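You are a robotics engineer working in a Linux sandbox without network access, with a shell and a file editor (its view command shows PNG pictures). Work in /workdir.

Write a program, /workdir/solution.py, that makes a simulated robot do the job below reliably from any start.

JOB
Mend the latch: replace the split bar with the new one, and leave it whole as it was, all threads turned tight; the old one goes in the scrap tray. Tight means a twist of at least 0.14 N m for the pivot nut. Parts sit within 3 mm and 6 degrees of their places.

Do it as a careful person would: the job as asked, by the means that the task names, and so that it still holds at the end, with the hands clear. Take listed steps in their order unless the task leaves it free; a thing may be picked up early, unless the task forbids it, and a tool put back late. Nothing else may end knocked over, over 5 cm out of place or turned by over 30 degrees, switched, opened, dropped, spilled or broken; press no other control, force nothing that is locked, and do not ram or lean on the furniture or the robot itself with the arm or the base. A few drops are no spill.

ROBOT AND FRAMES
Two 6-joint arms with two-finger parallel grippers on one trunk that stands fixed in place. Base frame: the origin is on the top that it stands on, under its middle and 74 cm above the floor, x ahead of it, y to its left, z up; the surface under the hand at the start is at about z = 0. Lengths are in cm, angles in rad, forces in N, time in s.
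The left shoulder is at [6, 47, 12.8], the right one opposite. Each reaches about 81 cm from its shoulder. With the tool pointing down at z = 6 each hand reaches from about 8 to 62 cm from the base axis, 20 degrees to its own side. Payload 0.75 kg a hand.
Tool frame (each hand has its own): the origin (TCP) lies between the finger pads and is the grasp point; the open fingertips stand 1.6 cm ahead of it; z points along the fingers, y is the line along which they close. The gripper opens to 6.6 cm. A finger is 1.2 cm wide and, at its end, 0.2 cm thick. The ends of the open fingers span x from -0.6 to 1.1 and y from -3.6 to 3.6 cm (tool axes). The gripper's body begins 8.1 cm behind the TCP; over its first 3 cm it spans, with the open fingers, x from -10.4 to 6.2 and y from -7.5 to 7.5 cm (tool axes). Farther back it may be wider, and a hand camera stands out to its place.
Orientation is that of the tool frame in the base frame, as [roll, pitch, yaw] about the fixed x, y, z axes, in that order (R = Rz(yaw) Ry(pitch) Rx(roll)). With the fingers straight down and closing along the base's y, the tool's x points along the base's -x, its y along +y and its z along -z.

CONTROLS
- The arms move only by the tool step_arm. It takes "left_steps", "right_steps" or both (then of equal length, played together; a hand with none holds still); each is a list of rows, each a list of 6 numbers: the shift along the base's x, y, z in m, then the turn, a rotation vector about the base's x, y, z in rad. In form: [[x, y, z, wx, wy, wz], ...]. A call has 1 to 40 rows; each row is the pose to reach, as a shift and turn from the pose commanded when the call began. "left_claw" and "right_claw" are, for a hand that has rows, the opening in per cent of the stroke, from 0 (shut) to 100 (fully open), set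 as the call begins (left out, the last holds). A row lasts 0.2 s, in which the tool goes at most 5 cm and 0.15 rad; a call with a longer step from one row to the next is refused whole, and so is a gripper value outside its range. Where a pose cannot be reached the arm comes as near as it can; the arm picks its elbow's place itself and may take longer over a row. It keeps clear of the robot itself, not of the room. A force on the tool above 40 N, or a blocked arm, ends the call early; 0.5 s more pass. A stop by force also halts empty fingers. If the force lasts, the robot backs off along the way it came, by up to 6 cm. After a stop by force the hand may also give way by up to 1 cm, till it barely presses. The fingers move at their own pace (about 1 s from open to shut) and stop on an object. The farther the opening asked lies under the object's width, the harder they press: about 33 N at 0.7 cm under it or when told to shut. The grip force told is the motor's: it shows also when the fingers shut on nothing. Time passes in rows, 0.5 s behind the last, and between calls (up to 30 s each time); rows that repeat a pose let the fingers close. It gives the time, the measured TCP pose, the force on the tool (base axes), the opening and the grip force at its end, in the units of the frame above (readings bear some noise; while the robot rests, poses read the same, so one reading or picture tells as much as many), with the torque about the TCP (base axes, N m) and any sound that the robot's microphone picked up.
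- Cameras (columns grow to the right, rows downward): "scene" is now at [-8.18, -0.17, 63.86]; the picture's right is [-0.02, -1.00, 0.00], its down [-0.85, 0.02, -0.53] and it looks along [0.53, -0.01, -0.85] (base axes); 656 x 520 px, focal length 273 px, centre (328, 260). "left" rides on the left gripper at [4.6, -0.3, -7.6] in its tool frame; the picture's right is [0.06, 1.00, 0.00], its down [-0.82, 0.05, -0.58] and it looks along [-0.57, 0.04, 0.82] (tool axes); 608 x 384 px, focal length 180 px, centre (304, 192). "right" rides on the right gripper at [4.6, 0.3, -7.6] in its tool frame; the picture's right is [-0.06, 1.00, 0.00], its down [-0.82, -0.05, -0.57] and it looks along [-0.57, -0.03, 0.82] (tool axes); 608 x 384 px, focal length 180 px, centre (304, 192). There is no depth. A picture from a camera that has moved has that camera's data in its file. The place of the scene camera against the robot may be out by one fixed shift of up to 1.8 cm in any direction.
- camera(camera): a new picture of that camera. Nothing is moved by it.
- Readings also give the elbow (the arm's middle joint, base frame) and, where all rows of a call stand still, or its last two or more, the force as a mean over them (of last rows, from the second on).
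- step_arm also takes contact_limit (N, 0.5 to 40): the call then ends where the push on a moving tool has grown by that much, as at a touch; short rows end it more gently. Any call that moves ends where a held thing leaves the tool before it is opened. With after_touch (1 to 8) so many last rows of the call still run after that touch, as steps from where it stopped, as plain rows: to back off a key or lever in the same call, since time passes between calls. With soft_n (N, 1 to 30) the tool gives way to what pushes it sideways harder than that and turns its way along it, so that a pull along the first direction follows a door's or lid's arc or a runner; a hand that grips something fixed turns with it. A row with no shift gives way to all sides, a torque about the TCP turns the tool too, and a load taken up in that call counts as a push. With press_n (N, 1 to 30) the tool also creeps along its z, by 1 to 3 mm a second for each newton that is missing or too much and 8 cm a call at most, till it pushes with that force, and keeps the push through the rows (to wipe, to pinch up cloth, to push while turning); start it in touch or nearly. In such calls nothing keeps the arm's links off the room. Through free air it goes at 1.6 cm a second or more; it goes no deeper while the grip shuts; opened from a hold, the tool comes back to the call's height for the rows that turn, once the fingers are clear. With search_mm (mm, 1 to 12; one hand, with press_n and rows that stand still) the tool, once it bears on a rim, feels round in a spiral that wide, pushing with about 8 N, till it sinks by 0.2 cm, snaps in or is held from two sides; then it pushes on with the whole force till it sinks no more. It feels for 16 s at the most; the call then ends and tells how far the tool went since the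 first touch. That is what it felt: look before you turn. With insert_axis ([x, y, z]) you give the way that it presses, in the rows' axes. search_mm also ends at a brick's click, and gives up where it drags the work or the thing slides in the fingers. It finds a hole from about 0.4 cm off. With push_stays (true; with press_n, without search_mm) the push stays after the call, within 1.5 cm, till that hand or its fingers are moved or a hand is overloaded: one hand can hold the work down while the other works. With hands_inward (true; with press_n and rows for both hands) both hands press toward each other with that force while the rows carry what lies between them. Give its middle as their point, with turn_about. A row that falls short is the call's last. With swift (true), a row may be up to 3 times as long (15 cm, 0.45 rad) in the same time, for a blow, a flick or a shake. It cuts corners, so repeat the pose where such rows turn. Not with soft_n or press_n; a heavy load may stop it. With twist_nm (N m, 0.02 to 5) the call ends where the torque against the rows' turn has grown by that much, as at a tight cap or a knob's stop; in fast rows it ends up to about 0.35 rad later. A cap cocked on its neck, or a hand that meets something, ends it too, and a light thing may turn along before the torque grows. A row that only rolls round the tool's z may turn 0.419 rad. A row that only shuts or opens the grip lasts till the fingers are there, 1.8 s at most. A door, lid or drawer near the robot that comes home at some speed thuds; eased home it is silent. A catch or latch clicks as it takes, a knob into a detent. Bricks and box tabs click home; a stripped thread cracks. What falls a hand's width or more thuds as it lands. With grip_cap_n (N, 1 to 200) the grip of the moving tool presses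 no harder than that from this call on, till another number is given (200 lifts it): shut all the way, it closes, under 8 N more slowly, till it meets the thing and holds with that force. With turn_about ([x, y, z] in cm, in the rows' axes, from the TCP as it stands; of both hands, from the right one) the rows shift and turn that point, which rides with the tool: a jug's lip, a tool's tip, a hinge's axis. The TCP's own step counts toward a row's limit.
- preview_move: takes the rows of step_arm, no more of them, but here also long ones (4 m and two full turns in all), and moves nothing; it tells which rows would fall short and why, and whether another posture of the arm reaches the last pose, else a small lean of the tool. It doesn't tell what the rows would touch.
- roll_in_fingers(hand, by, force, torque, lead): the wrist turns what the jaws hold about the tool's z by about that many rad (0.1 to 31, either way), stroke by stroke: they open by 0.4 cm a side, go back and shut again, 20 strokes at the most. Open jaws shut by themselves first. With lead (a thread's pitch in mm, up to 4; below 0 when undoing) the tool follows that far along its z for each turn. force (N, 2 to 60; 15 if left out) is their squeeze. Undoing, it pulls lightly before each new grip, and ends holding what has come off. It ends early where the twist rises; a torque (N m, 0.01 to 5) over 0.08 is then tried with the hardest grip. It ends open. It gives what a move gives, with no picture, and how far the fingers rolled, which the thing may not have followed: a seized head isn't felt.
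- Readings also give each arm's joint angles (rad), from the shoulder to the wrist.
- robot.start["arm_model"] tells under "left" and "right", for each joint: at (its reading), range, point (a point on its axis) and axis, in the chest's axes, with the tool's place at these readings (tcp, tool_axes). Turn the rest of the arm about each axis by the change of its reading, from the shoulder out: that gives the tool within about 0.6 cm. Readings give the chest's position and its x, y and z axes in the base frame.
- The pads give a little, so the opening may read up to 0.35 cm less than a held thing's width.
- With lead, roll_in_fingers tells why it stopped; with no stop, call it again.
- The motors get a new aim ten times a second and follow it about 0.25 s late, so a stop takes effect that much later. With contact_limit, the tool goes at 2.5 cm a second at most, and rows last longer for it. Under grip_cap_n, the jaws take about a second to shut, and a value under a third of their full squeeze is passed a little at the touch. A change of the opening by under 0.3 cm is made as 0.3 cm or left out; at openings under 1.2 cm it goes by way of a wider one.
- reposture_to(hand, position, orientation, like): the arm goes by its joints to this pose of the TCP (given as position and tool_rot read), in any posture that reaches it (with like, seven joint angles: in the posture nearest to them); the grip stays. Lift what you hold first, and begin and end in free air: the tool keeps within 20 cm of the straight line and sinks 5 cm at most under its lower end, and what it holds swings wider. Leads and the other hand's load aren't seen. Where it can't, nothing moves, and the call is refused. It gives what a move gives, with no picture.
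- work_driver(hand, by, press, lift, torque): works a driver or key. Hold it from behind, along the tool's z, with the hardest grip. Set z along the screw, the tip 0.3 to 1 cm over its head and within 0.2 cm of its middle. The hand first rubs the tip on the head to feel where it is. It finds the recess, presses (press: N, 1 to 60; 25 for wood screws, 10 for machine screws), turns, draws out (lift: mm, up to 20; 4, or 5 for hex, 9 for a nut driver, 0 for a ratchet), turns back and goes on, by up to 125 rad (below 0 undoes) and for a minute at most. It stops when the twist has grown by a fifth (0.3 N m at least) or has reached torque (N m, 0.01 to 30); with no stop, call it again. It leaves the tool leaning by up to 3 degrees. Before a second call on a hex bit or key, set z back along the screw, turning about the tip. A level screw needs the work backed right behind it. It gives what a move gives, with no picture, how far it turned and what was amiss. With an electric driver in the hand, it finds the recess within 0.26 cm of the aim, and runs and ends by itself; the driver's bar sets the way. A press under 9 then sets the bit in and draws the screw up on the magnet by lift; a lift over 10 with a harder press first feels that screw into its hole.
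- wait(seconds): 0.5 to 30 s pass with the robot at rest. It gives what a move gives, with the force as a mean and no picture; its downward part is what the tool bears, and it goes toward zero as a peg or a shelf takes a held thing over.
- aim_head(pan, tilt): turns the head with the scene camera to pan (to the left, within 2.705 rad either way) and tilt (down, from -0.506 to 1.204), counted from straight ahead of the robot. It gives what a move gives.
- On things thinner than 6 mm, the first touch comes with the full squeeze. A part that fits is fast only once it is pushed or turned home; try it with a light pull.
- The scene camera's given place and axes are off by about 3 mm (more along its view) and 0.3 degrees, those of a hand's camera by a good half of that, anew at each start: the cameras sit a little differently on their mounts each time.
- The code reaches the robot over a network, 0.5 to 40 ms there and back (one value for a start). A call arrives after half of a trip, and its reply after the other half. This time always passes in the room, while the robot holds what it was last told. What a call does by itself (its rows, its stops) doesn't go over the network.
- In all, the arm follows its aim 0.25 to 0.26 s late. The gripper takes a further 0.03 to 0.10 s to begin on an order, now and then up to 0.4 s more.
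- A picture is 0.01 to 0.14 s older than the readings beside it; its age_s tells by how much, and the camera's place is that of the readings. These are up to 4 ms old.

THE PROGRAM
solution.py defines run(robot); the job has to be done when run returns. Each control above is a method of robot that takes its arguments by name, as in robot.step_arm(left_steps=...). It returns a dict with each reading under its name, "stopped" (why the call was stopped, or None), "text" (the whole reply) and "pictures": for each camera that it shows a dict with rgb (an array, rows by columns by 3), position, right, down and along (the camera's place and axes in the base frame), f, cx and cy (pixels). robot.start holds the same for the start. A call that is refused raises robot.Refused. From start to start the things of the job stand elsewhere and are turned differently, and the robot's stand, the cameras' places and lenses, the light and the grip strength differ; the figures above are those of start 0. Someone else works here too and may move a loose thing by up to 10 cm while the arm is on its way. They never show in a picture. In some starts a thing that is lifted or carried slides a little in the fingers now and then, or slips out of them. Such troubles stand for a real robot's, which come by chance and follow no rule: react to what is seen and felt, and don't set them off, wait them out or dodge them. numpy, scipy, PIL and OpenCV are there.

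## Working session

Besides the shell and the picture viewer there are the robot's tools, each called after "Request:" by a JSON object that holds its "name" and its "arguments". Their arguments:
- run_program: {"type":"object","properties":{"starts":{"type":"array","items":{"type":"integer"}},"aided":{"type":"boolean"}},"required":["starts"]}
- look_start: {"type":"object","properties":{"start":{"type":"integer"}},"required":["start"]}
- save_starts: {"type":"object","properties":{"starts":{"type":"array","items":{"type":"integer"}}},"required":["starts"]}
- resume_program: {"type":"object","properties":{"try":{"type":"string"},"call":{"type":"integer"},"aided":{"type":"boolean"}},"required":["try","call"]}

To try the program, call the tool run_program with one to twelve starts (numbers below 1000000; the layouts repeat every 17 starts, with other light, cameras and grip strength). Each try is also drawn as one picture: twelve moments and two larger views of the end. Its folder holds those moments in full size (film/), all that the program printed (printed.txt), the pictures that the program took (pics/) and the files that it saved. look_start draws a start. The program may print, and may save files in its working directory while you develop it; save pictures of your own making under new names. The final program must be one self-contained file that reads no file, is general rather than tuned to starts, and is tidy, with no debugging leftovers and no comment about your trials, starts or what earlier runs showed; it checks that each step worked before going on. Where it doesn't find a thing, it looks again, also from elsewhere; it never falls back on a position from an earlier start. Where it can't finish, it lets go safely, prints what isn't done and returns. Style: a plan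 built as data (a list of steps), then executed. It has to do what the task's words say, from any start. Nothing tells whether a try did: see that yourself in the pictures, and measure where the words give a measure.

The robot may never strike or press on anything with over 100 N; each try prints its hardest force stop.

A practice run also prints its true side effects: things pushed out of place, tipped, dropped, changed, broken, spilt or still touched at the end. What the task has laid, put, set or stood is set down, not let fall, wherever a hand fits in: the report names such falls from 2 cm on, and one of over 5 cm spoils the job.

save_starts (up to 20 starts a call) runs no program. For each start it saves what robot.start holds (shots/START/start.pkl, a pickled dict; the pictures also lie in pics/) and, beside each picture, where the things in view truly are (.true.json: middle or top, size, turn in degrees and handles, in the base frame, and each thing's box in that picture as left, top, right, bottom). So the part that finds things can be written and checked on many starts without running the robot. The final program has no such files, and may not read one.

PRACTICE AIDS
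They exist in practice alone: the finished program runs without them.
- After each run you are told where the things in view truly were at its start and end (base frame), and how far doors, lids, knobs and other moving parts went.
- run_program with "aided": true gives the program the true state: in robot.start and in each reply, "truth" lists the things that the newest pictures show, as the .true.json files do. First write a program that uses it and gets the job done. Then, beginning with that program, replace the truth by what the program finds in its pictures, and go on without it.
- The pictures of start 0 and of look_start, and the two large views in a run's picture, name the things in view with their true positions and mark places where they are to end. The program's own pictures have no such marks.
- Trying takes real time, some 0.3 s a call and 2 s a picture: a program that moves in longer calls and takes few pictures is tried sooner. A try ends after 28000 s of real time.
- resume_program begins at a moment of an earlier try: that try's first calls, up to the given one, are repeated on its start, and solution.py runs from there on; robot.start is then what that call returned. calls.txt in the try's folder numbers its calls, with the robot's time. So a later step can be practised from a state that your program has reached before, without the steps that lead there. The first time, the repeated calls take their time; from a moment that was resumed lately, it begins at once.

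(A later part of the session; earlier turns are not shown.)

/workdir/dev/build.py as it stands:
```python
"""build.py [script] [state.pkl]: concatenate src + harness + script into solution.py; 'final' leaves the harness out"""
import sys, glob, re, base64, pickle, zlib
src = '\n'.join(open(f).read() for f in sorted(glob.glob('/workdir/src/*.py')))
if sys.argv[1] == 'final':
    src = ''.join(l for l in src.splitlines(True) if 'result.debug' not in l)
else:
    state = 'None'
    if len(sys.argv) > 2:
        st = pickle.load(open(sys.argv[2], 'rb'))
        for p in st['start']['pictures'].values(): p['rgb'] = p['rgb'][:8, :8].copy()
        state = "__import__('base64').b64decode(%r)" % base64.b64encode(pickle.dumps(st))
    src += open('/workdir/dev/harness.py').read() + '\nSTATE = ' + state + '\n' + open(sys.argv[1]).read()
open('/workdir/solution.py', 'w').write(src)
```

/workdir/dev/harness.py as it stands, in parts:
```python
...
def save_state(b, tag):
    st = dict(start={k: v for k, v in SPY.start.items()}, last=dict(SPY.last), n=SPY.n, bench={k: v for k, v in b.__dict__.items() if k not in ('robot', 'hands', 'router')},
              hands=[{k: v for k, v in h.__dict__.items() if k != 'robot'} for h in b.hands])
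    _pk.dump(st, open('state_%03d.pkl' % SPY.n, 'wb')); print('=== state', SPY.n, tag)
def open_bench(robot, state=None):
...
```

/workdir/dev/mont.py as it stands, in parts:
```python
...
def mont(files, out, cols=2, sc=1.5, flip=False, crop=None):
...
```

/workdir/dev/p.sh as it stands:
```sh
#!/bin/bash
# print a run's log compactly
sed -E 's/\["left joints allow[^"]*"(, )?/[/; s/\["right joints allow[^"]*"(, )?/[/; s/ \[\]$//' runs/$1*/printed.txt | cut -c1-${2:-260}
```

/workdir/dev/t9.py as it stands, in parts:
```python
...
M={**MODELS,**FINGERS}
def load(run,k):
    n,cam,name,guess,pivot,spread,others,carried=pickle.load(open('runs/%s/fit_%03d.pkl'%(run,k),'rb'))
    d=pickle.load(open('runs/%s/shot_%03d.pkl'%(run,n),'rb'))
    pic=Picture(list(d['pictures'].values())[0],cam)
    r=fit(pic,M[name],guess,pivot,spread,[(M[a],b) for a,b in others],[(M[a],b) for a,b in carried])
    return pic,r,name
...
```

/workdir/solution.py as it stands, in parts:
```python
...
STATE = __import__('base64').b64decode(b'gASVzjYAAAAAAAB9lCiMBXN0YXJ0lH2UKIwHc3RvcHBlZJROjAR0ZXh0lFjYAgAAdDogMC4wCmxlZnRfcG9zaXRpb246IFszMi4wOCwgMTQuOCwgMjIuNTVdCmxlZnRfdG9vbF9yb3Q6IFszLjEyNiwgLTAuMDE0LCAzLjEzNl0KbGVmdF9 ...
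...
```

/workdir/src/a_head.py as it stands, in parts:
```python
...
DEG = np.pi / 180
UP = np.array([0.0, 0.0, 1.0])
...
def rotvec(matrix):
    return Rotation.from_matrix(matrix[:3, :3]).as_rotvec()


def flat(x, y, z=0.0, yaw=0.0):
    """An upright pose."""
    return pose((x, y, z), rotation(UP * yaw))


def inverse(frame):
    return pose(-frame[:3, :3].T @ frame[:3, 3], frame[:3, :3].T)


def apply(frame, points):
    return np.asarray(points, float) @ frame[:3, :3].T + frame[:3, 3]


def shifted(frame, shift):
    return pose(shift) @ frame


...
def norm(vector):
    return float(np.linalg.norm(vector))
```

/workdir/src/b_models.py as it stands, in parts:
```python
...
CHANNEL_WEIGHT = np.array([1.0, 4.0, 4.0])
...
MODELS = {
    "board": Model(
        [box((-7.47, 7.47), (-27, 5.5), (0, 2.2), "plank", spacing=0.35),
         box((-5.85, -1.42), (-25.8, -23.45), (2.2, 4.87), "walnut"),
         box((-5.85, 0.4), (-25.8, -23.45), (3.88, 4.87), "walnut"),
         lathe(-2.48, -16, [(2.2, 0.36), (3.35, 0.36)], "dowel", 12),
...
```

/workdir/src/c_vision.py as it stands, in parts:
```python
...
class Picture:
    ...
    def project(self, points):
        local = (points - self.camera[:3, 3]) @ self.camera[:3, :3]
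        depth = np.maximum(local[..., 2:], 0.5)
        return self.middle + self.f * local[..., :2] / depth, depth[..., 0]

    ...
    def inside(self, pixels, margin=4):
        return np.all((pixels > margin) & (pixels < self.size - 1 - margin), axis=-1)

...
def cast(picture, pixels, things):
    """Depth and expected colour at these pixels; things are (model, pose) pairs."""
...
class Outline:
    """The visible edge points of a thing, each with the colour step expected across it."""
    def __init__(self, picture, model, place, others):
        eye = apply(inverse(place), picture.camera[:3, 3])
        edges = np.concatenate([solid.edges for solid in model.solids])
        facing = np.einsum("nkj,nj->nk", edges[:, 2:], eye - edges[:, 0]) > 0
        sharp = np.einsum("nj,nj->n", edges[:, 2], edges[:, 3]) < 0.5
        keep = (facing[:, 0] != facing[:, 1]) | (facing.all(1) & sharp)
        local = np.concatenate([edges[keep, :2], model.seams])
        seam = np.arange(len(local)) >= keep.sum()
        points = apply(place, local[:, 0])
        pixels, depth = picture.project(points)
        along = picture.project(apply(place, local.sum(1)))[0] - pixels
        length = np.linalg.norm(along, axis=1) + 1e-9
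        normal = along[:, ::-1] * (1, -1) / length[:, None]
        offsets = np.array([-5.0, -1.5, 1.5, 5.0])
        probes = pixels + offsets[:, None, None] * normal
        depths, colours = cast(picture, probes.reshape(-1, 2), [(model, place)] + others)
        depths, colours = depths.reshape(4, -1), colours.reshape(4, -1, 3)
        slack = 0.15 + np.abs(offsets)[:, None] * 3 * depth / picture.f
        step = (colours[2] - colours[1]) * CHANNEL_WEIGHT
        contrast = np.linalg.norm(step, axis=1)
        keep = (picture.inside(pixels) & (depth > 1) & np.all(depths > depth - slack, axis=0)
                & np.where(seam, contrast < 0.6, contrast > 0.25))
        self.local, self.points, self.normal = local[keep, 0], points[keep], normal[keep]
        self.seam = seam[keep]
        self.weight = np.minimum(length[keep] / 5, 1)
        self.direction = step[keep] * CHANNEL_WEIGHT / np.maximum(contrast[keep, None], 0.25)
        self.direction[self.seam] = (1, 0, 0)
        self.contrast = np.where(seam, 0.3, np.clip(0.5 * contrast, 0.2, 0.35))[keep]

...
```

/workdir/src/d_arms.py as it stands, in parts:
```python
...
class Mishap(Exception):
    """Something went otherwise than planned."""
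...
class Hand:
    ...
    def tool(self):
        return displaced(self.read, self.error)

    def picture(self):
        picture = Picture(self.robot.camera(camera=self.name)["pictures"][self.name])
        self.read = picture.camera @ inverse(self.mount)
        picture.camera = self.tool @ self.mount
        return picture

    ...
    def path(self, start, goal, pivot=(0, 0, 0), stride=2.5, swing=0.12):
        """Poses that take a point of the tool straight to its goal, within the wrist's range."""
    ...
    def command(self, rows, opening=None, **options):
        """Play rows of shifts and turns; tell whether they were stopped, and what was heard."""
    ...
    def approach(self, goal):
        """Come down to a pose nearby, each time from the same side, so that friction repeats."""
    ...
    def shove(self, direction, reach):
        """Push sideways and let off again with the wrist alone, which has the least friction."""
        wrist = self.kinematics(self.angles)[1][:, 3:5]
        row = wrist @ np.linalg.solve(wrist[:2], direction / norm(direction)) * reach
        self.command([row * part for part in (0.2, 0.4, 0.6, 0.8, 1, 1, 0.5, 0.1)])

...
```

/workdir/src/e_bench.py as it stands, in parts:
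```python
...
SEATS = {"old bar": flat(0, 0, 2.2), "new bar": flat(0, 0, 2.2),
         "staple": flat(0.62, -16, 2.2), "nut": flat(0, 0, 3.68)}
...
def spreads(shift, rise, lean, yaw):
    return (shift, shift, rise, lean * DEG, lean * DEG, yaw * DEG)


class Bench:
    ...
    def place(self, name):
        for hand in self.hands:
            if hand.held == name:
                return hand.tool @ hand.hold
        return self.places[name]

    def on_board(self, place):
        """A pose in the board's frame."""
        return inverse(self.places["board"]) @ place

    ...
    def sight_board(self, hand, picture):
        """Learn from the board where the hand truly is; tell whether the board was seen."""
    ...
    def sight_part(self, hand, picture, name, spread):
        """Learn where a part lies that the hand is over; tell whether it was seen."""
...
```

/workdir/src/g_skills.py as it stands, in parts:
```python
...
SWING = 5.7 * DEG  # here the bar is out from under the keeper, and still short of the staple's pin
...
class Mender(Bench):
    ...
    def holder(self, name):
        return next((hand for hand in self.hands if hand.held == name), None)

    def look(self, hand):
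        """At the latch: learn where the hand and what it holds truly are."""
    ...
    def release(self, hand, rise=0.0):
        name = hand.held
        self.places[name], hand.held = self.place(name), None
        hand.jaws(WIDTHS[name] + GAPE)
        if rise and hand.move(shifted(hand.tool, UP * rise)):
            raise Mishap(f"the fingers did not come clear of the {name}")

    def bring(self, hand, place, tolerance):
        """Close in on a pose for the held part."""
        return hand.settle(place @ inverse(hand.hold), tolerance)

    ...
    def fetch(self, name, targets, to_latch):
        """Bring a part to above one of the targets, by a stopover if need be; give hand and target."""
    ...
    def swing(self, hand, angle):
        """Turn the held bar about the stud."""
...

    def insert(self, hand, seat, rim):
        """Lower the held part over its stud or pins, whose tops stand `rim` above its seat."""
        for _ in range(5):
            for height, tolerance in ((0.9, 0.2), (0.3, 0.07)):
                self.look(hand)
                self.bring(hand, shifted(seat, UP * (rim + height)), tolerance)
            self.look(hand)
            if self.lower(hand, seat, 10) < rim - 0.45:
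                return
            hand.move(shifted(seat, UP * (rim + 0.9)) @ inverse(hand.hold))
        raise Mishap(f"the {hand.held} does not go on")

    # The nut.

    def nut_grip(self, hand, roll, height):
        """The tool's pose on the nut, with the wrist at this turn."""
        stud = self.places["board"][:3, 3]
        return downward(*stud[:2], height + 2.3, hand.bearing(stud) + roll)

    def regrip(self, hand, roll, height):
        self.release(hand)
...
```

```bash
cd /workdir && python3 - <<'E'
p='src/g_skills.py'; s=open(p).read()
a=s.index("    def insert(self"); b=s.index("    # The nut.")
s=s[:a]+'''    def insert(self, hand, seat, rim, slack=0.2):
        """Work the held part down its stud or pins, whose tops stand `rim` above its seat."""
        self.look(hand)
        self.bring(hand, shifted(seat, UP * (rim + 1.2)), 0.5)
        self.look(hand)
        hand.approach(shifted(seat, UP * (rim + 0.45)) @ inverse(hand.hold))
        aim, shoves = hand.tool[2, 3], 0
        while shoves < 7 and aim > (seat @ inverse(hand.hold))[2, 3] - 1.5:
            if hand.tool[2, 3] - aim < 0.27:
                hand.command([[0, 0, -0.125, 0, 0, 0], [0, 0, -0.25, 0, 0, 0]])
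                aim -= 0.25
                continue
            self.look(hand)
            miss = (seat - self.place(hand.held))[:3, 3]
            if miss[2] > -slack and norm(miss[:2]) < 0.3:
                return
            hand.shove(miss[:2], 0.7 + 0.12 * shoves)
            shoves += 1
        raise Mishap(f"the {hand.held} does not go on")

'''+s[b:]
open(p,'w').write(s)
E
cat > dev/x7.py <<'E'
def run(robot):
    b = open_bench(robot, STATE)
    board = b.places['board']
    h = b.holder('new bar')
    def tell(name):
        P = b.on_board(b.place(name)); print('   ==', name, P[:3, 3], rotvec(P) / DEG)
    b.insert(h, board @ flat(0, 0, 2.2, SWING), 2.5)
    h.command([[0, 0, 0.5, 0, 0, 0]])
    save_state(b, 'bar on')
    b.swing(h, 0.5 * DEG)
    b.release(h, 5)
    p = h.picture(); b.sight_board(h, p); b.sight_part(h, p, 'new bar', spreads(.2, .2, .5, 1)); tell('new bar')
    b.fitted.add('new bar')
    save_state(b, 'bar in')
    h, t = b.fetch('staple', [board @ SEATS['staple'] @ flat(0, 0, 0, a) for a in (0, np.pi)], True)
    save_state(b, 'staple over')
    b.insert(h, t, 1.25, 0.5); tell('staple')
    save_state(b, 'staple on')
    for k in range(6):
        h.command([[0, 0, -.3, 0, 0, 0]] * 3)
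        b.look(h); tell('staple')
        if h.force[2] > 25: break
    h.command([[0, 0, .3 * k + .5, 0, 0, 0]] * 2)
    b.release(h, 5)
    p = h.picture(); b.sight_board(h, p); b.sight_part(h, p, 'staple', spreads(.2, .3, 1, 1)); tell('staple')
    b.fitted.add('staple')
    save_state(b, 'staple in')
    h, t = b.fetch('nut', [board @ flat(0, 0, 4.4, a * np.pi / 6) for a in range(12)], True)
    b.look(h)
    save_state(b, 'nut over')
E
python3 dev/build.py dev/x7.py runs/014_start1/state_164.pkl
```

```text
(no output)
```

Request:
{"name": "resume_program", "arguments": {"try": "014_start1", "call": 164, "aided": true}}

```text
start 1: the program ran to its end; ended at 345 s after 81 calls; force stops 0; side effects: latch nut is still touched; picture: runs/019_start1/film.png
truly, at the start (base frame, cm): new bar middle [14.8, 13.3, 2.0], turned 68.0 degrees; latch staple middle [38.3, 2.0, 3.6], turned -90.0 degrees; latch keeper middle [35.0, -6.6, 3.6], turned -90.0 degrees; pivot nut middle [37.7, 18.0, 4.9], turned -90.0 degrees; split bar middle [37.7, 6.0, 4.2], turned -90.0 degrees; latch scrap top [36.7, -22.0, 0.4], turned -90.0 degrees; scrap tray middle [36.7, -22.0, 1.5], turned -90.0 degrees; latch leaflet middle [58.7, 12.2, 13.3], turned -90.0 degrees; front shoe middle [24.4, 47.1, 2.5], turned -90.0 degrees; shoe spring middle [26.3, 52.9, 1.4], turned -90.0 degrees; shoe spring middle [22.5, 52.9, 1.4], turned -90.0 degrees
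truly, at the end (base frame, cm): new bar middle [37.9, 6.1, 4.2], turned -89.0 degrees; latch staple middle [38.3, 2.0, 3.6], turned -90.0 degrees; latch keeper middle [35.0, -6.6, 3.6], turned -90.0 degrees; pivot nut middle [37.7, 17.7, 6.5], turned -44.0 degrees; split bar middle [36.5, -22.1, 2.4], turned 180.0 degrees; latch scrap top [36.7, -22.0, 0.4], turned -90.0 degrees; latch leaflet middle [58.7, 12.2, 13.3], turned -90.0 degrees; scrap tray middle [36.7, -22.0, 1.5], turned -90.0 degrees; front shoe middle [24.4, 47.1, 2.5], turned -90.0 degrees; shoe spring middle [26.3, 52.9, 1.4], turned -90.0 degrees; shoe spring middle [22.5, 52.9, 1.4], turned -90.0 degrees
 camera left new bar[37.9, 6.1, 4.2] y-89.0 t0 staple[38.3, 2.0, 3.6] y-90.0 t0 nut[32.4, 21.0, 3.5] y-51.0 t0 split bar[36.5, -22.1, 2.4] y180.0 t0
     fit41 board sup 0.98 ext 123 at [36.85 17.44 -0.05] yaw 0.3 tilt 0.3 change [ 0.01  0.19 -0.05] [ 0.29 -0.15  0.47]
     fit42 nut sup 0.99 ext 16 at [31.45 20.18  2.27] yaw 113.3 tilt 0.5 change [ 0.15 -0.01 -0.21] [-0.05  0.15 -0.01]
#237 l t336 3x[-0.36  0.55 -3.58  0.02 -0.03  0.01]  p [31.93, 20.78, 8.47] r [3.14, 0.041, 2.007] F [1.2, -0.2, 1.9] T [0.03, 0.06, -0.07] w 4.48 
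#238 l t337 2x[ 0.19 -0.66 -0.14 -0.   -0.    0.  ]  p [31.82, 20.53, 7.91] r [-3.14, 0.028, 2.007] F [-3.9, 4.1, 0.0] T [0.05, 0.09, -0.09] w 4.48 
#239 camera left new bar[37.9, 6.1, 4.2] y-89.0 t0 staple[38.3, 2.0, 3.6] y-90.0 t0 nut[32.4, 21.0, 3.5] y-51.0 t0 split bar[36.5, -22.1, 2.4] y180.0 t0
     fit43 board sup 0.97 ext 118 at [36.76 17.12 -0.03] yaw -0.2 tilt 0.1 change [-0.04 -0.01 -0.04] [-0.09 -0.03 -0.01]
     fit44 nut sup 0.98 ext 13 at [31.47 20.16  2.21] yaw 113.3 tilt 0.5 change [-0.02 -0.01 -0.06] [-0.03  0.02 -0.  ]
#240 l t340 3x[-0.38  0.23 -3.87  0.01  0.    0.  ] {'contact_limit': 20} p [31.71, 20.3, 4.39] r [3.14, 0.035, 2.007] F [1.1, -0.4, 2.9] T [0.08, 0.06, -0.06] w 4.48 
#241 l t341 1x[0. 0. 0. 0. 0. 0.] {'left_claw': 0.0} p [31.71, 20.3, 4.29] r [3.14, 0.037, 2.005] F [1.9, -1.5, 4.9] T [0.1, 0.04, -0.04] w 3.0 
#242 l t343 7x[ 0.38 -0.39  4.36 -0.02 -0.02 -0.  ]  p [31.67, 20.27, 7.63] r [3.14, 0.033, 2.006] F [1.1, -0.2, -3.9] T [-0.06, -0.03, -0.03] w 3.0 
#243 camera left new bar[37.9, 6.1, 4.2] y-89.0 t0 staple[38.3, 2.0, 3.6] y-90.0 t0 nut[32.0, 20.8, 6.8] y-51.0 t0 split bar[36.5, -22.1, 2.4] y180.0 t0
     fit45 board sup 0.98 ext 88 at [36.79 17.12  0.01] yaw -0.2 tilt 0.0 change [ 0.01 -0.03  0.01] [ 0.   -0.01  0.02]
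     fit46 nut sup 0.91 ext 16 at [31.08 19.97  5.49] yaw 113.2 tilt 0.7 change [ 0.06 -0.29  0.09] [0.28 0.02 0.  ]
#244 l t345 5x[ 5.78 -2.59 -0.81  0.01  0.01  0.12]  p [37.45, 17.24, 7.34] r [3.14, 0.043, 2.12] F [-5.2, 4.1, -1.6] T [-0.13, -0.06, -0.07] w 3.0 
#245 camera left new bar[37.9, 6.1, 4.2] y-89.0 t0 staple[38.3, 2.0, 3.6] y-90.0 t0 nut[37.7, 17.7, 6.5] y-44.0 t0 split bar[36.5, -22.1, 2.4] y180.0 t0
     fit47 board sup 1.00 ext 112 at [36.84 17.21  0.  ] yaw -0.2 tilt 0.3 change [0.03 0.04 0.  ] [ 0.22 -0.18 -0.03]
     fit48 nut sup 0.96 ext 17 at [36.84 16.8   5.13] yaw 119.8 tilt 0.3 change [-0.06 -0.01  0.05] [-0.01 -0.06 -0.  ]
=== state 245 nut over
```

```bash
cd /workdir && dev/p.sh 019 | grep -v -E "fit.* board" | sed -E 's/ split bar\[.*//; s/ r \[[^]]*\]//' | sed -n '20,200p'
```

```text
#181 l t275 2x[ 0.    0.   -0.25  0.    0.    0.  ]  p [37.66, 16.05, 4.55] F [-0.9, -0.3, 3.5] T [-0.15, 0.0, -0.07] w 2.7 
#182 l t276 2x[ 0.    0.   -0.25  0.    0.    0.  ]  p [37.67, 16.03, 4.34] F [-0.8, 0.4, 3.9] T [-0.14, 0.07, -0.04] w 2.7 
#183 l t277 2x[ 0.    0.   -0.25  0.    0.    0.  ]  p [37.67, 16.03, 4.08] F [-1.0, -0.5, 2.9] T [-0.16, 0.0, -0.06] w 2.7 
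#184 l t278 2x[ 0.    0.   -0.25  0.    0.    0.  ]  p [37.64, 16.02, 4.01] F [-3.1, 2.3, 8.9] T [0.01, -0.02, -0.01] w 2.7 
#185 camera left new bar[38.9, 6.0, 4.2] y-85.0 t1 staple[32.4, 1.0, 3.6] y180.0 t0 nut[32.4, 21.0, 3.5] y-51.0 t0
     fit8 new bar sup 0.95 ext 93 at [37.92  5.12  2.17] yaw 5.3 tilt 0.5 change [ 0.04  0.01 -0.  ] [ 0.19 -1.35  0.03]
#186 l t279 1x[0.  0.  0.5 0.  0.  0. ]  p [37.64, 16.02, 4.01] F [-1.4, 0.4, 2.2] T [-0.08, -0.13, 0.0] w 2.7 
=== state 186 bar on
#187 camera left new bar[38.9, 6.0, 4.2] y-85.0 t1 staple[32.4, 1.0, 3.6] y180.0 t0 nut[32.4, 21.0, 3.5] y-51.0 t0
     fit10 new bar sup 0.95 ext 93 at [37.91  5.12  2.18] yaw 5.3 tilt 0.6 change [0. 0. 0.] [ 0.13 -0.01  0.  ]
#188 l t282 6x[-0.1   0.   -0.    0.   -0.01 -0.09]  p [37.52, 16.13, 4.0] F [-2.2, 0.0, 2.6] T [0.1, -0.16, 0.1] w 2.7 
#189 camera left new bar[37.9, 6.1, 4.2] y-89.0 t1 staple[32.4, 1.0, 3.6] y180.0 t0 nut[32.4, 21.0, 3.5] y-51.0 t0
     fit12 new bar sup 0.96 ext 91 at [36.94  5.21  2.2 ] yaw 0.8 tilt 1.2 change [ 0.02 -0.01 -0.04] [ 0.24 -0.23 -0.12]
#190 l t284 1x[0. 0. 0. 0. 0. 0.] {'left_claw': 65.15151515151516} p [37.55, 16.21, 3.94] F [-0.1, -0.7, 1.5] T [0.02, 0.04, -0.01] w 4.29 
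#191 l t285 4x[ 0.42 -0.4   6.3  -0.02 -0.02  0.01]  p [37.8, 15.97, 8.94] F [0.7, 0.0, -3.2] T [-0.05, -0.05, -0.07] w 4.29 
#192 camera left new bar[37.9, 6.1, 4.2] y-89.0 t0 staple[32.4, 1.0, 3.6] y180.0 t0 nut[32.4, 21.0, 3.5] y-51.0 t0
     fit14 new bar sup 0.97 ext 93 at [36.9   5.22  2.2 ] yaw 0.7 tilt 1.2 change [-0.04  0.01  0.  ] [ 0.18 -0.   -0.11]
   == new bar [-0.02  0.08  2.27] [0.31 1.2  0.84]
=== state 192 bar in
#193 l t288 8x[ -6.   -15.43   2.13  -0.02  -0.02  -0.02] {'left_claw': 59.09090909090909} p [32.03, 0.7, 12.14] F [-5.1, 8.8, -1.6] T [0.0, 0.03, -0.08] w 3.92 
#194 camera left new bar[37.9, 6.1, 4.2] y-89.0 t0 staple[32.4, 1.0, 3.6] y180.0 t0 nut[32.4, 21.0, 3.5] y-51.0 t0
     fit16 staple sup 0.84 ext 77 at [31.42  0.11  2.87] yaw -90.5 tilt 2.8 change [ 0.03 -0.01  0.23] [ 0.09 -1.27 -0.22]
#195 l t289 3x[-0.1   0.21 -1.64 -0.04  0.01 -0.01]  p [31.8, 0.52, 9.56] F [4.6, -9.8, 0.5] T [0.05, 0.01, 0.03] w 3.92 
#196 camera left new bar[37.9, 6.1, 4.2] y-89.0 t0 staple[32.4, 1.0, 3.6] y180.0 t0 nut[32.4, 21.0, 3.5] y-51.0 t0
     fit18 staple sup 0.85 ext 90 at [31.42  0.35  2.49] yaw -90.3 tilt 2.1 change [-0.26 -0.   -0.37] [-0.05  0.67  0.16]
#197 l t293 3x[-0.48  0.28 -4.96  0.04  0.01 -0.01] {'contact_limit': 20} p [31.66, 1.01, 6.03] F [-0.7, 0.3, 1.6] T [0.06, 0.01, 0.01] w 3.92 
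#198 l t294 2x[ 0.06 -0.46 -0.06 -0.    0.    0.01]  p [31.7, 0.82, 5.47] F [-2.4, 4.3, 1.1] T [0.1, -0.01, 0.01] w 3.92 
#199 l t295 2x[ 0.01 -0.25  1.22 -0.02 -0.01  0.  ]  p [31.82, 0.63, 5.77] F [1.0, -1.1, -1.6] T [0.02, 0.03, -0.03] w 3.92 
#200 l t296 1x[0. 0. 0. 0. 0. 0.] {'left_claw': 0.0} p [31.81, 0.63, 5.79] F [0.2, 1.0, 0.4] T [-0.05, -0.03, -0.05] w 2.29 
#201 l t298 7x[ 0.04 -0.07  3.26 -0.   -0.   -0.  ]  p [31.77, 0.52, 8.26] F [0.5, -0.1, -3.8] T [-0.08, -0.02, -0.08] w 2.29 
#202 camera left new bar[37.9, 6.1, 4.2] y-89.0 t0 staple[32.2, 0.9, 6.0] y-180.0 t1 nut[32.4, 21.0, 3.5] y-51.0 t0
     fit20 staple sup 0.91 ext 79 at [31.29  0.05  4.62] yaw -89.7 tilt 1.2 change [-0.23 -0.3   0.39] [ 0.23  3.01 -0.2 ]
#203 l t302 15x[ 5.91  1.56 -0.16 -0.04  0.09  1.57]  p [37.45, 1.68, 9.57] F [-7.0, 9.9, -2.6] T [-0.03, -0.04, -0.06] w 2.29 
=== state 203 staple over
#204 camera left new bar[37.9, 6.1, 4.2] y-89.0 t0 staple[38.1, 2.3, 7.1] y-90.0 t2 nut[32.4, 21.0, 3.5] y-51.0 t0
     fit22 staple sup 0.91 ext 89 at [37.13  1.52  5.68] yaw 0.2 tilt 2.8 change [-0.05  0.01  0.3 ] [-0.04  2.51  0.  ]
#205 l t303 2x[-0.3  -0.57 -0.73 -0.02 -0.05 -0.01]  p [37.47, 1.25, 7.61] F [6.7, -10.5, -1.0] T [0.07, 0.04, -0.07] w 2.29 
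#206 l t304 2x[ 0.37  0.41  0.95 -0.01 -0.01 -0.  ]  p [37.41, 1.42, 8.56] F [6.4, -11.3, -0.1] T [0.1, 0.02, 0.07] w 2.29 
#207 camera left new bar[37.9, 6.1, 4.2] y-89.0 t0 staple[38.1, 2.0, 6.0] y-90.0 t1 nut[32.4, 21.0, 3.5] y-51.0 t0
     fit24 staple sup 0.91 ext 89 at [37.28  1.24  4.66] yaw 0.1 tilt 0.5 change [0.   0.   0.02] [ 0.01 -0.1  -0.01]
#208 l t307 9x[-0.32 -0.25 -1.98  0.02  0.02 -0.01]  p [37.52, 1.2, 8.22] F [1.8, -0.4, 1.4] T [0.04, 0.08, -0.07] w 2.29 
#209 l t309 9x[ 0.    0.18 -0.39  0.01  0.01 -0.  ]  p [37.41, 1.42, 7.84] F [-0.1, 0.7, 1.7] T [-0.08, 0.03, 0.07] w 2.29 
#210 l t310 2x[ 0.    0.   -0.25  0.    0.    0.  ]  p [37.44, 1.39, 7.67] F [0.6, -0.9, 1.9] T [0.0, 0.09, 0.06] w 2.29 
#211 l t311 2x[ 0.    0.   -0.25  0.    0.    0.  ]  p [37.43, 1.39, 7.37] F [0.3, -0.6, 2.6] T [0.06, 0.08, 0.04] w 2.29 
#212 l t312 2x[ 0.    0.   -0.25  0.    0.    0.  ]  p [37.49, 1.34, 7.24] F [0.8, -0.8, 3.4] T [-0.01, 0.08, 0.03] w 2.29 
#213 l t313 2x[ 0.    0.   -0.25  0.    0.    0.  ]  p [37.47, 1.4, 6.85] F [3.1, -3.4, 2.8] T [0.01, 0.04, 0.03] w 2.29 
#214 l t314 2x[ 0.    0.   -0.25  0.    0.    0.  ]  p [37.47, 1.41, 6.83] F [1.5, -1.8, 2.9] T [0.01, -0.01, 0.07] w 2.29 
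#215 l t315 2x[ 0.    0.   -0.25  0.    0.    0.  ]  p [37.5, 1.4, 6.6] F [1.5, -0.7, 3.7] T [-0.01, 0.02, 0.01] w 2.29 
#216 l t316 2x[ 0.    0.   -0.25  0.    0.    0.  ]  p [37.5, 1.39, 6.29] F [1.2, -1.3, 1.7] T [0.0, 0.03, 0.04] w 2.29 
#217 l t317 2x[ 0.    0.   -0.25  0.    0.    0.  ]  p [37.49, 1.4, 6.19] F [2.8, -5.8, 8.2] T [0.15, 0.1, 0.06] w 2.29 
#218 camera left new bar[37.9, 6.1, 4.2] y-89.0 t0 staple[38.3, 2.0, 3.7] y-91.0 t1 nut[32.4, 21.0, 3.5] y-51.0 t0
     fit26 staple sup 0.77 ext 74 at [37.52  1.23  2.63] yaw -1.1 tilt 5.3 change [ 0.07 -0.04 -0.29] [ 0.2  -4.58  0.62]
   == staple [  0.78 -15.91   2.63] [-0.53 -5.24 -0.91]
=== state 218 staple on
#219 l t318 3x[ 0.   0.  -0.3  0.   0.   0. ]  p [37.49, 1.4, 6.18] F [0.8, -1.9, 9.7] T [0.21, 0.12, 0.06] w 2.29 
#220 camera left new bar[37.9, 6.1, 4.2] y-89.0 t0 staple[38.3, 2.0, 3.7] y-91.0 t1 nut[32.4, 21.0, 3.5] y-51.0 t0
     fit28 staple sup 0.76 ext 73 at [37.51  1.23  2.64] yaw -1.1 tilt 5.2 change [ 0.    0.   -0.02] [0.1  0.11 0.07]
   == staple [  0.77 -15.91   2.64] [-0.67 -5.17 -0.95]
#221 l t320 3x[ 0.   0.  -0.3  0.   0.   0. ]  p [37.5, 1.41, 6.17] F [-1.9, 1.5, 11.2] T [0.09, 0.09, -0.02] w 2.29 
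#222 camera left new bar[37.9, 6.1, 4.2] y-89.0 t0 staple[38.3, 2.0, 3.7] y-91.0 t1 nut[32.4, 21.0, 3.5] y-51.0 t0
     fit30 staple sup 0.78 ext 74 at [37.57  1.2   2.58] yaw -1.0 tilt 5.6 change [-0.    0.    0.05] [ 0.11 -0.17 -0.25]
   == staple [  0.83 -15.95   2.58] [-0.98 -5.54 -0.85]
#223 l t321 3x[ 0.   0.  -0.3  0.   0.   0. ]  p [37.51, 1.41, 6.17] F [-0.8, 1.5, 13.0] T [0.24, 0.21, 0.02] w 2.29 
#224 camera left new bar[37.9, 6.1, 4.2] y-89.0 t0 staple[38.3, 2.0, 3.7] y-91.0 t1 nut[32.4, 21.0, 3.5] y-51.0 t0
     fit32 staple sup 0.77 ext 73 at [37.57  1.21  2.57] yaw -0.8 tilt 5.7 change [-0.    0.    0.02] [ 0.08  0.03 -0.06]
   == staple [  0.83 -15.94   2.57] [-1.12 -5.59 -0.71]
#225 l t323 3x[ 0.   0.  -0.3  0.   0.   0. ]  p [37.53, 1.39, 6.15] F [-2.8, 3.8, 15.9] T [0.33, 0.25, 0.11] w 2.29 
#226 camera left new bar[37.9, 6.1, 4.2] y-89.0 t0 staple[38.3, 2.0, 3.6] y-90.0 t1 nut[32.4, 21.0, 3.5] y-51.0 t0
     fit34 staple sup 0.77 ext 73 at [37.55  1.2   2.59] yaw -0.7 tilt 5.3 change [-0.    0.   -0.03] [0.03 0.56 0.  ]
   == staple [  0.81 -15.94   2.59] [-1.23 -5.16 -0.55]
#227 l t325 3x[ 0.   0.  -0.3  0.   0.   0. ]  p [37.55, 1.36, 6.15] F [-2.5, 4.7, 19.3] T [0.38, 0.29, 0.04] w 2.29 
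#228 camera left new bar[37.9, 6.1, 4.2] y-89.0 t0 staple[38.3, 2.0, 3.6] y-90.0 t1 nut[32.4, 21.0, 3.5] y-51.0 t0
     fit36 staple sup 0.74 ext 72 at [37.52  1.19  2.63] yaw -0.7 tilt 4.8 change [-0.01  0.   -0.05] [0.04 0.58 0.02]
   == staple [  0.78 -15.96   2.63] [-1.31 -4.64 -0.55]
#229 l t326 3x[ 0.   0.  -0.3  0.   0.   0. ]  p [37.57, 1.39, 6.01] F [-3.2, 4.9, 22.6] T [0.42, 0.31, 0.09] w 2.29 ['heard: snap']
#230 camera left new bar[37.9, 6.1, 4.2] y-89.0 t0 staple[38.3, 2.0, 3.6] y-90.0 t0 nut[32.4, 21.0, 3.5] y-51.0 t0
     fit38 staple sup 0.73 ext 71 at [37.55  1.19  2.58] yaw -0.8 tilt 4.6 change [-0.02 -0.   -0.06] [0.09 0.29 0.05]
   == staple [  0.81 -15.95   2.58] [-1.34 -4.39 -0.69]
#231 l t328 2x[0. 0. 2. 0. 0. 0.]  p [37.57, 1.39, 6.03] F [-4.7, 6.1, 0.8] T [-0.32, -0.17, 0.0] w 2.29 
#232 l t329 1x[0. 0. 0. 0. 0. 0.] {'left_claw': 59.09090909090909} p [37.44, 1.45, 5.96] F [-0.7, 2.1, 1.6] T [-0.02, -0.07, 0.01] w 3.89 
#233 l t330 4x[ 0.03 -0.06  6.22 -0.02 -0.01 -0.01]  p [37.42, 1.52, 10.33] F [0.1, -0.6, -2.6] T [-0.05, -0.08, 0.07] w 3.89 
#234 camera left new bar[37.9, 6.1, 4.2] y-89.0 t0 staple[38.3, 2.0, 3.6] y-90.0 t0 nut[32.4, 21.0, 3.5] y-51.0 t0
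     fit40 staple sup 0.81 ext 78 at [37.65  1.1   1.98] yaw -0.1 tilt 3.3 change [ 0.08 -0.03 -0.59] [0.01 0.87 0.66]
   == staple [  0.91 -16.04   1.98] [-0.99 -3.15  0.04]
=== state 234 staple in
#235 l t334 14x[-5.29 18.79 -0.65  0.08  0.05 -1.15] {'left_claw': 68.18181818181819} p [32.1, 19.94, 11.63] F [3.2, -3.8, 0.3] T [0.01, -0.06, 0.06] w 4.48 
#236 camera left new bar[37.9, 6.1, 4.2] y-89.0 t0 staple[38.3, 2.0, 3.6] y-90.0 t0 nut[32.4, 21.0, 3.5] y-51.0 t0
     fit42 nut sup 0.99 ext 16 at [31.45 20.18  2.27] yaw 113.3 tilt 0.5 change [ 0.15 -0.01 -0.21] [-0.05  0.15 -0.01]
#237 l t336 3x[-0.36  0.55 -3.58  0.02 -0.03  0.01]  p [31.93, 20.78, 8.47] F [1.2, -0.2, 1.9] T [0.03, 0.06, -0.07] w 4.48 
#238 l t337 2x[ 0.19 -0.66 -0.14 -0.   -0.    0.  ]  p [31.82, 20.53, 7.91] F [-3.9, 4.1, 0.0] T [0.05, 0.09, -0.09] w 4.48 
#239 camera left new bar[37.9, 6.1, 4.2] y-89.0 t0 staple[38.3, 2.0, 3.6] y-90.0 t0 nut[32.4, 21.0, 3.5] y-51.0 t0
     fit44 nut sup 0.98 ext 13 at [31.47 20.16  2.21] yaw 113.3 tilt 0.5 change [-0.02 -0.01 -0.06] [-0.03  0.02 -0.  ]
#240 l t340 3x[-0.38  0.23 -3.87  0.01  0.    0.  ] {'contact_limit': 20} p [31.71, 20.3, 4.39] F [1.1, -0.4, 2.9] T [0.08, 0.06, -0.06] w 4.48 
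#241 l t341 1x[0. 0. 0. 0. 0. 0.] {'left_claw': 0.0} p [31.71, 20.3, 4.29] F [1.9, -1.5, 4.9] T [0.1, 0.04, -0.04] w 3.0 
#242 l t343 7x[ 0.38 -0.39  4.36 -0.02 -0.02 -0.  ]  p [31.67, 20.27, 7.63] F [1.1, -0.2, -3.9] T [-0.06, -0.03, -0.03] w 3.0 
#243 camera left new bar[37.9, 6.1, 4.2] y-89.0 t0 staple[38.3, 2.0, 3.6] y-90.0 t0 nut[32.0, 20.8, 6.8] y-51.0 t0
     fit46 nut sup 0.91 ext 16 at [31.08 19.97  5.49] yaw 113.2 tilt 0.7 change [ 0.06 -0.29  0.09] [0.28 0.02 0.  ]
#244 l t345 5x[ 5.78 -2.59 -0.81  0.01  0.01  0.12]  p [37.45, 17.24, 7.34] F [-5.2, 4.1, -1.6] T [-0.13, -0.06, -0.07] w 3.0 
#245 camera left new bar[37.9, 6.1, 4.2] y-89.0 t0 staple[38.3, 2.0, 3.6] y-90.0 t0 nut[37.7, 17.7, 6.5] y-44.0 t0
     fit48 nut sup 0.96 ext 17 at [36.84 16.8   5.13] yaw 119.8 tilt 0.3 change [-0.06 -0.01  0.05] [-0.01 -0.06 -0.  ]
=== state 245 nut over
```

```bash
cd /workdir && cat > dev/t10.py <<'E'
import sys; sys.path.insert(0,'dev')
from t9 import *
import os
if os.environ.get('PATCH'): exec(os.environ['PATCH']); M.update(MODELS)
ims=[]
Bd=pickle.load(open('runs/012_start1/state_134.pkl','rb'))['bench']['places']['board']
for run,k,P in (('019_start1',38,flat(.6,-16,2.2)),('019_start1',40,flat(.6,-16,2.2)),('019_start1',18,flat(-5.3,-17,2.2,np.pi/2))):
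    pic,r,_=load(run,k); P=Bd@P
    c=np.rint(pic.project(apply(P,(0,0,2)))[0]).astype(int); x0,y0=c-(45,100); y0=max(y0,0); sc=6
    rgb=np.clip(pic.rgb[...,::-1]-6,0,255); rgb=(255*(rgb/255)**.6).astype('u1')
    im=cv2.resize(rgb[y0:y0+185,x0:x0+90],None,fx=sc,fy=sc,interpolation=cv2.INTER_CUBIC)
    o=Outline(pic,MODELS['staple'],P,[])
    for q in pic.project(o.points)[0]: cv2.circle(im,tuple(np.rint((q-(x0,y0)+.5)*sc-.5).astype(int)),2,(0,255,0),-1)
    o=Outline(pic,MODELS['staple'],r.pose,[])
    for q in pic.project(o.points)[0]: cv2.circle(im,tuple(np.rint((q-(x0,y0)+.5)*sc-.5).astype(int)),2,(0,0,255),-1)
    ims.append(im)
mont(ims,'v/a.png',3,1)
E
python3 dev/t10.py
```

```text
(no output)
```

View /workdir/v/a.png

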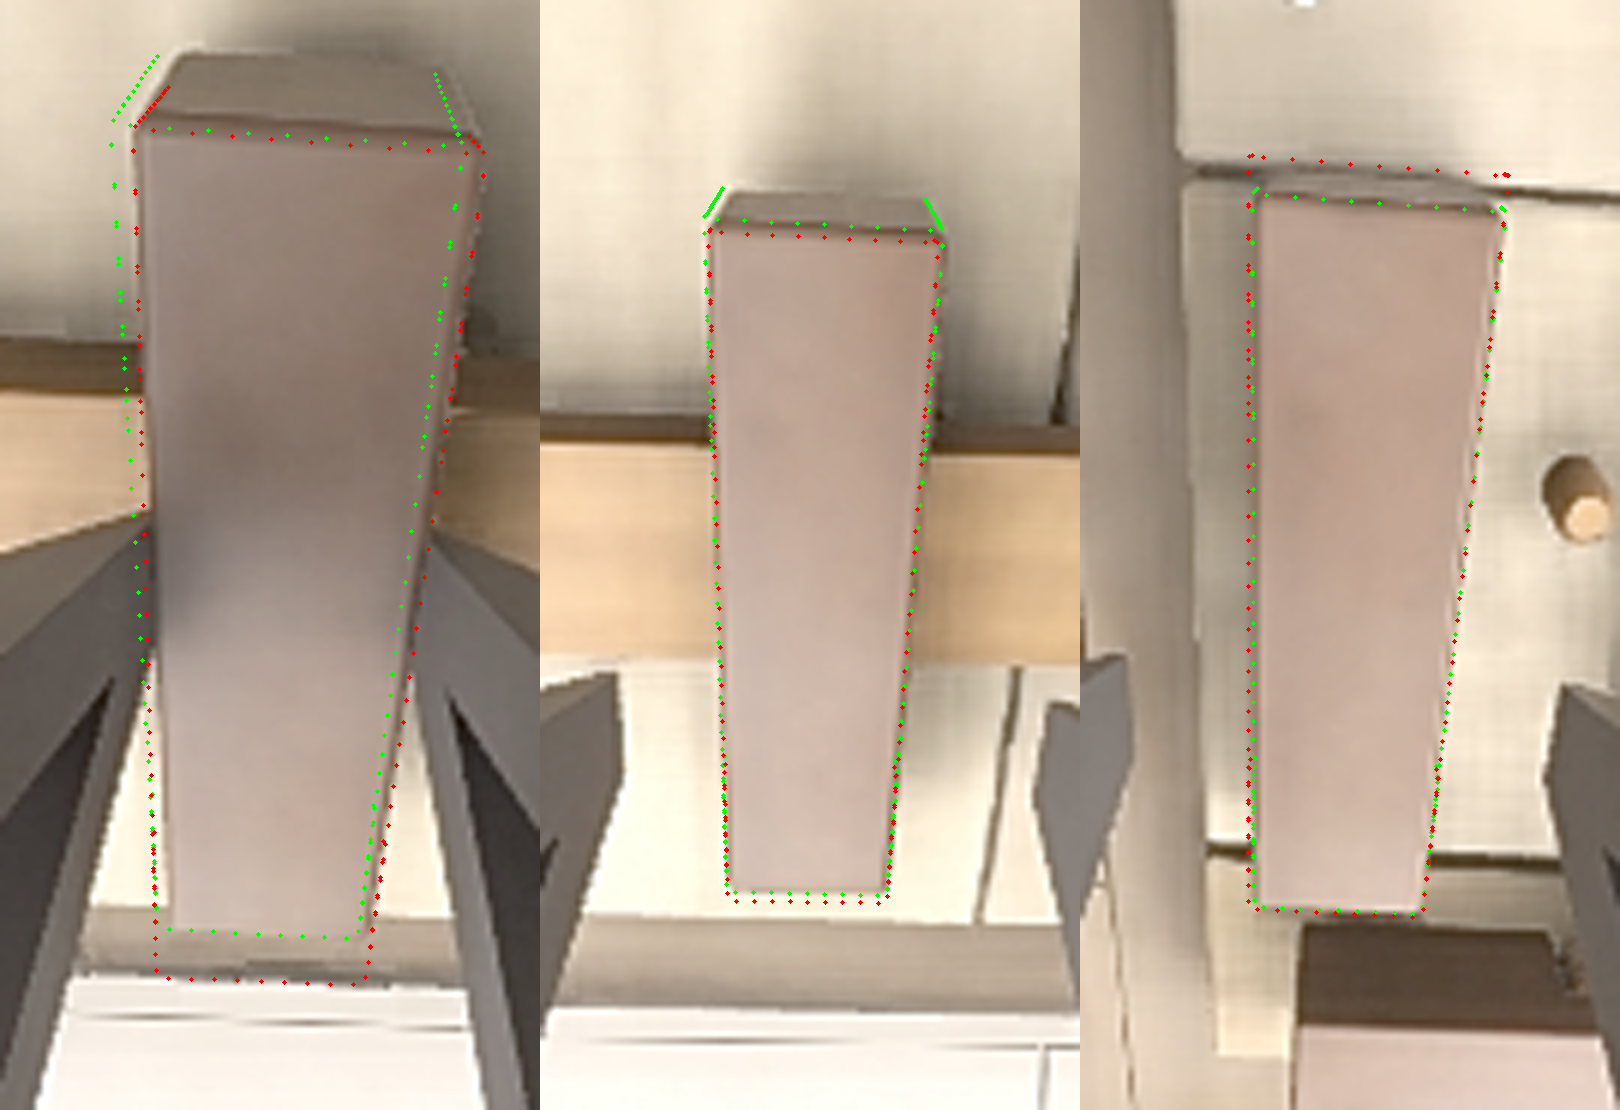

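```bash
cd /workdir && python3 dev/refit.py staple runs/012_start1 runs/013_start1 runs/019_start1 | cut -c1-120 > /tmp/before.txt; python3 - <<'E'
p='src/c_vision.py'; s=open(p).read()
old=s[s.index("        depths, colours = cast(picture, probes.reshape"):s.index("        self.local, self.points, self.normal")]
new='''        own, colours = cast(picture, probes.reshape(-1, 2), [(model, place)])
        rest, backdrop = cast(picture, probes.reshape(-1, 2), others)
        colours = np.where((own < rest)[:, None], colours, backdrop).reshape(4, -1, 3)
        slack = 0.15 + np.abs(offsets)[:, None] * 3 * depth / picture.f
        hidden = (np.any(rest.reshape(4, -1) < depth - slack, axis=0)
                  | (cast(picture, pixels, [(model, place)])[0] < depth - 0.1))
        step = (colours[2] - colours[1]) * CHANNEL_WEIGHT
        contrast = np.linalg.norm(step, axis=1)
        keep = (picture.inside(pixels) & (depth > 1) & ~hidden
                & np.where(seam, contrast < 0.6, contrast > 0.25))
'''
s=s.replace(old,new); open(p,'w').write(s)
E
python3 dev/refit.py staple runs/012_start1 runs/013_start1 runs/019_start1 | cut -c24-120 > /tmp/after.txt; paste /tmp/before.txt /tmp/after.txt
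```

```text
012_start1/fit_004.pkl sup 0.96 ext  94 err [-0.05  0.06  0.04] yaw -89.6 (true -90.0) tilt 0.7 (true 1)	sup 0.96 ext 105 err [-0.07  0.06  0.07] yaw -89.6 (true -90.0) tilt 1.0 (true 1)
012_start1/fit_006.pkl sup 0.94 ext  84 err [-0.13 -0.09 -0.09] yaw -180.7 (true 180.0) tilt 2.6 (true 2)	sup 0.94 ext  96 err [-0.13 -0.07 -0.07] yaw -180.7 (true 180.0) tilt 2.7 (true 2)
012_start1/fit_008.pkl sup 0.87 ext  90 err [-0.07  0.02  0.39] yaw -180.3 (true 180.0) tilt 1.5 (true 0)	sup 0.81 ext  96 err [-0.07  0.19  0.28] yaw -180.3 (true 180.0) tilt 0.8 (true 0)
013_start1/fit_020.pkl sup 0.82 ext  76 err [-0.08  0.03  0.63] yaw -180.3 (true 180.0) tilt 2.7 (true 0)	sup 0.82 ext  87 err [-0.08  0.22  0.4 ] yaw -180.3 (true 180.0) tilt 1.8 (true 0)
013_start1/fit_022.pkl sup 0.84 ext  90 err [-0.07  0.23  0.24] yaw -180.4 (true 180.0) tilt 2.1 (true 0)	sup 0.85 ext 104 err [-0.07  0.22  0.25] yaw -180.4 (true 180.0) tilt 2.5 (true 0)
013_start1/fit_024.pkl sup 0.90 ext  78 err [-0.01 -0.06 -0.07] yaw -180.5 (true 179.0) tilt 1.0 (true 0)	sup 0.77 ext  80 err [-0.04 -0.16  0.14] yaw -180.9 (true 179.0) tilt 3.3 (true 0)
013_start1/fit_026.pkl sup 0.88 ext  86 err [ 0.05 -0.   -0.03] yaw -90.1 (true -90.0) tilt 1.3 (true 2)	sup 0.89 ext  96 err [ 0.02 -0.01  0.02] yaw -90.1 (true -90.0) tilt 1.6 (true 2)
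013_start1/fit_028.pkl sup 0.85 ext  83 err [0.01 0.06 0.02] yaw -89.7 (true -90.0) tilt 0.1 (true 1)	sup 0.85 ext  91 err [-0.01  0.05  0.06] yaw -89.7 (true -90.0) tilt 0.5 (true 1)
013_start1/fit_030.pkl sup 0.88 ext  86 err [0.03 0.03 0.03] yaw -90.3 (true -90.0) tilt 0.4 (true 1)	sup 0.88 ext  94 err [0.   0.03 0.08] yaw -90.4 (true -90.0) tilt 0.9 (true 1)
013_start1/fit_032.pkl sup 0.72 ext  69 err [0.09 0.08 0.28] yaw -90.8 (true -90.0) tilt 4.1 (true 1)	sup 0.72 ext  78 err [0.11 0.08 0.26] yaw -90.7 (true -90.0) tilt 4.4 (true 1)
013_start1/fit_034.pkl sup 0.72 ext  69 err [0.09 0.07 0.29] yaw -90.8 (true -90.0) tilt 4.2 (true 1)	sup 0.72 ext  78 err [0.09 0.07 0.28] yaw -90.8 (true -90.0) tilt 4.3 (true 1)
013_start1/fit_036.pkl sup 0.71 ext  68 err [0.08 0.07 0.33] yaw -91.0 (true -90.0) tilt 3.5 (true 1)	sup 0.73 ext  79 err [0.11 0.07 0.27] yaw -90.8 (true -90.0) tilt 4.3 (true 1)
013_start1/fit_038.pkl sup 0.71 ext  68 err [0.09 0.07 0.32] yaw -91.0 (true -90.0) tilt 3.6 (true 1)	sup 0.73 ext  78 err [0.12 0.08 0.26] yaw -90.8 (true -90.0) tilt 4.4 (true 1)
013_start1/fit_040.pkl sup 0.71 ext  67 err [0.08 0.07 0.31] yaw -90.9 (true -90.0) tilt 3.4 (true 1)	sup 0.72 ext  77 err [0.14 0.07 0.19] yaw -90.6 (true -90.0) tilt 4.8 (true 1)
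013_start1/fit_042.pkl sup 0.78 ext  74 err [ 0.16 -0.13 -0.26] yaw -89.9 (true -90.0) tilt 2.7 (true 3)	sup 0.80 ext  88 err [ 0.05 -0.11 -0.18] yaw -90.1 (true -90.0) tilt 3.7 (true 3)
019_start1/fit_016.pkl sup 0.84 ext  77 err [-0.08  0.03  0.62] yaw -180.5 (true 180.0) tilt 2.8 (true 0)	sup 0.83 ext  86 err [-0.08  0.22  0.43] yaw -180.4 (true 180.0) tilt 2.2 (true 0)
019_start1/fit_018.pkl sup 0.85 ext  90 err [-0.08  0.26  0.23] yaw -180.3 (true 180.0) tilt 2.1 (true 0)	sup 0.86 ext 105 err [-0.08  0.24  0.26] yaw -180.4 (true 180.0) tilt 2.8 (true 0)
019_start1/fit_020.pkl sup 0.91 ext  79 err [-0.   -0.02 -0.03] yaw -179.7 (true -180.0) tilt 1.2 (true 1)	sup 0.93 ext  90 err [ 0.   -0.   -0.04] yaw -179.7 (true -180.0) tilt 1.8 (true 1)
019_start1/fit_022.pkl sup 0.91 ext  89 err [ 0.01  0.05 -0.07] yaw -89.8 (true -90.0) tilt 2.8 (true 2)	sup 0.91 ext  97 err [-0.02  0.04 -0.02] yaw -89.8 (true -90.0) tilt 3.2 (true 2)
019_start1/fit_024.pkl sup 0.91 ext  89 err [0.08 0.09 0.01] yaw -89.9 (true -90.0) tilt 0.5 (true 1)	sup 0.93 ext  99 err [0.05 0.09 0.05] yaw -90.0 (true -90.0) tilt 0.1 (true 1)
019_start1/fit_026.pkl sup 0.77 ext  74 err [0.01 0.1  0.27] yaw -91.1 (true -91.0) tilt 5.3 (true 1)	sup 0.76 ext  80 err [0.1  0.09 0.11] yaw -90.6 (true -91.0) tilt 7.2 (true 1)
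019_start1/fit_028.pkl sup 0.76 ext  73 err [-0.    0.1   0.29] yaw -91.1 (true -91.0) tilt 5.2 (true 1)	sup 0.76 ext  80 err [0.09 0.09 0.12] yaw -90.6 (true -91.0) tilt 7.3 (true 1)
019_start1/fit_030.pkl sup 0.78 ext  74 err [0.05 0.08 0.22] yaw -91.0 (true -91.0) tilt 5.6 (true 1)	sup 0.78 ext  82 err [0.14 0.07 0.08] yaw -90.6 (true -91.0) tilt 7.5 (true 1)
019_start1/fit_032.pkl sup 0.77 ext  73 err [0.05 0.09 0.22] yaw -90.8 (true -91.0) tilt 5.7 (true 1)	sup 0.77 ext  81 err [0.14 0.08 0.07] yaw -90.5 (true -91.0) tilt 7.5 (true 1)
019_start1/fit_034.pkl sup 0.77 ext  73 err [0.04 0.08 0.34] yaw -90.7 (true -90.0) tilt 5.3 (true 1)	sup 0.75 ext  79 err [0.16 0.08 0.15] yaw -90.2 (true -90.0) tilt 7.6 (true 1)
019_start1/fit_036.pkl sup 0.74 ext  72 err [0.02 0.07 0.37] yaw -90.7 (true -90.0) tilt 4.8 (true 1)	sup 0.74 ext  78 err [0.16 0.06 0.14] yaw -90.1 (true -90.0) tilt 7.6 (true 1)
019_start1/fit_038.pkl sup 0.73 ext  71 err [0.06 0.08 0.32] yaw -90.8 (true -90.0) tilt 4.6 (true 0)	sup 0.75 ext  79 err [0.21 0.07 0.08] yaw -90.2 (true -90.0) tilt 7.5 (true 0)
019_start1/fit_040.pkl sup 0.81 ext  78 err [ 0.19 -0.02 -0.27] yaw -90.1 (true -90.0) tilt 3.3 (true 0)	sup 0.79 ext  86 err [ 0.18 -0.02 -0.19] yaw -90.1 (true -90.0) tilt 3.5 (true 0)
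```

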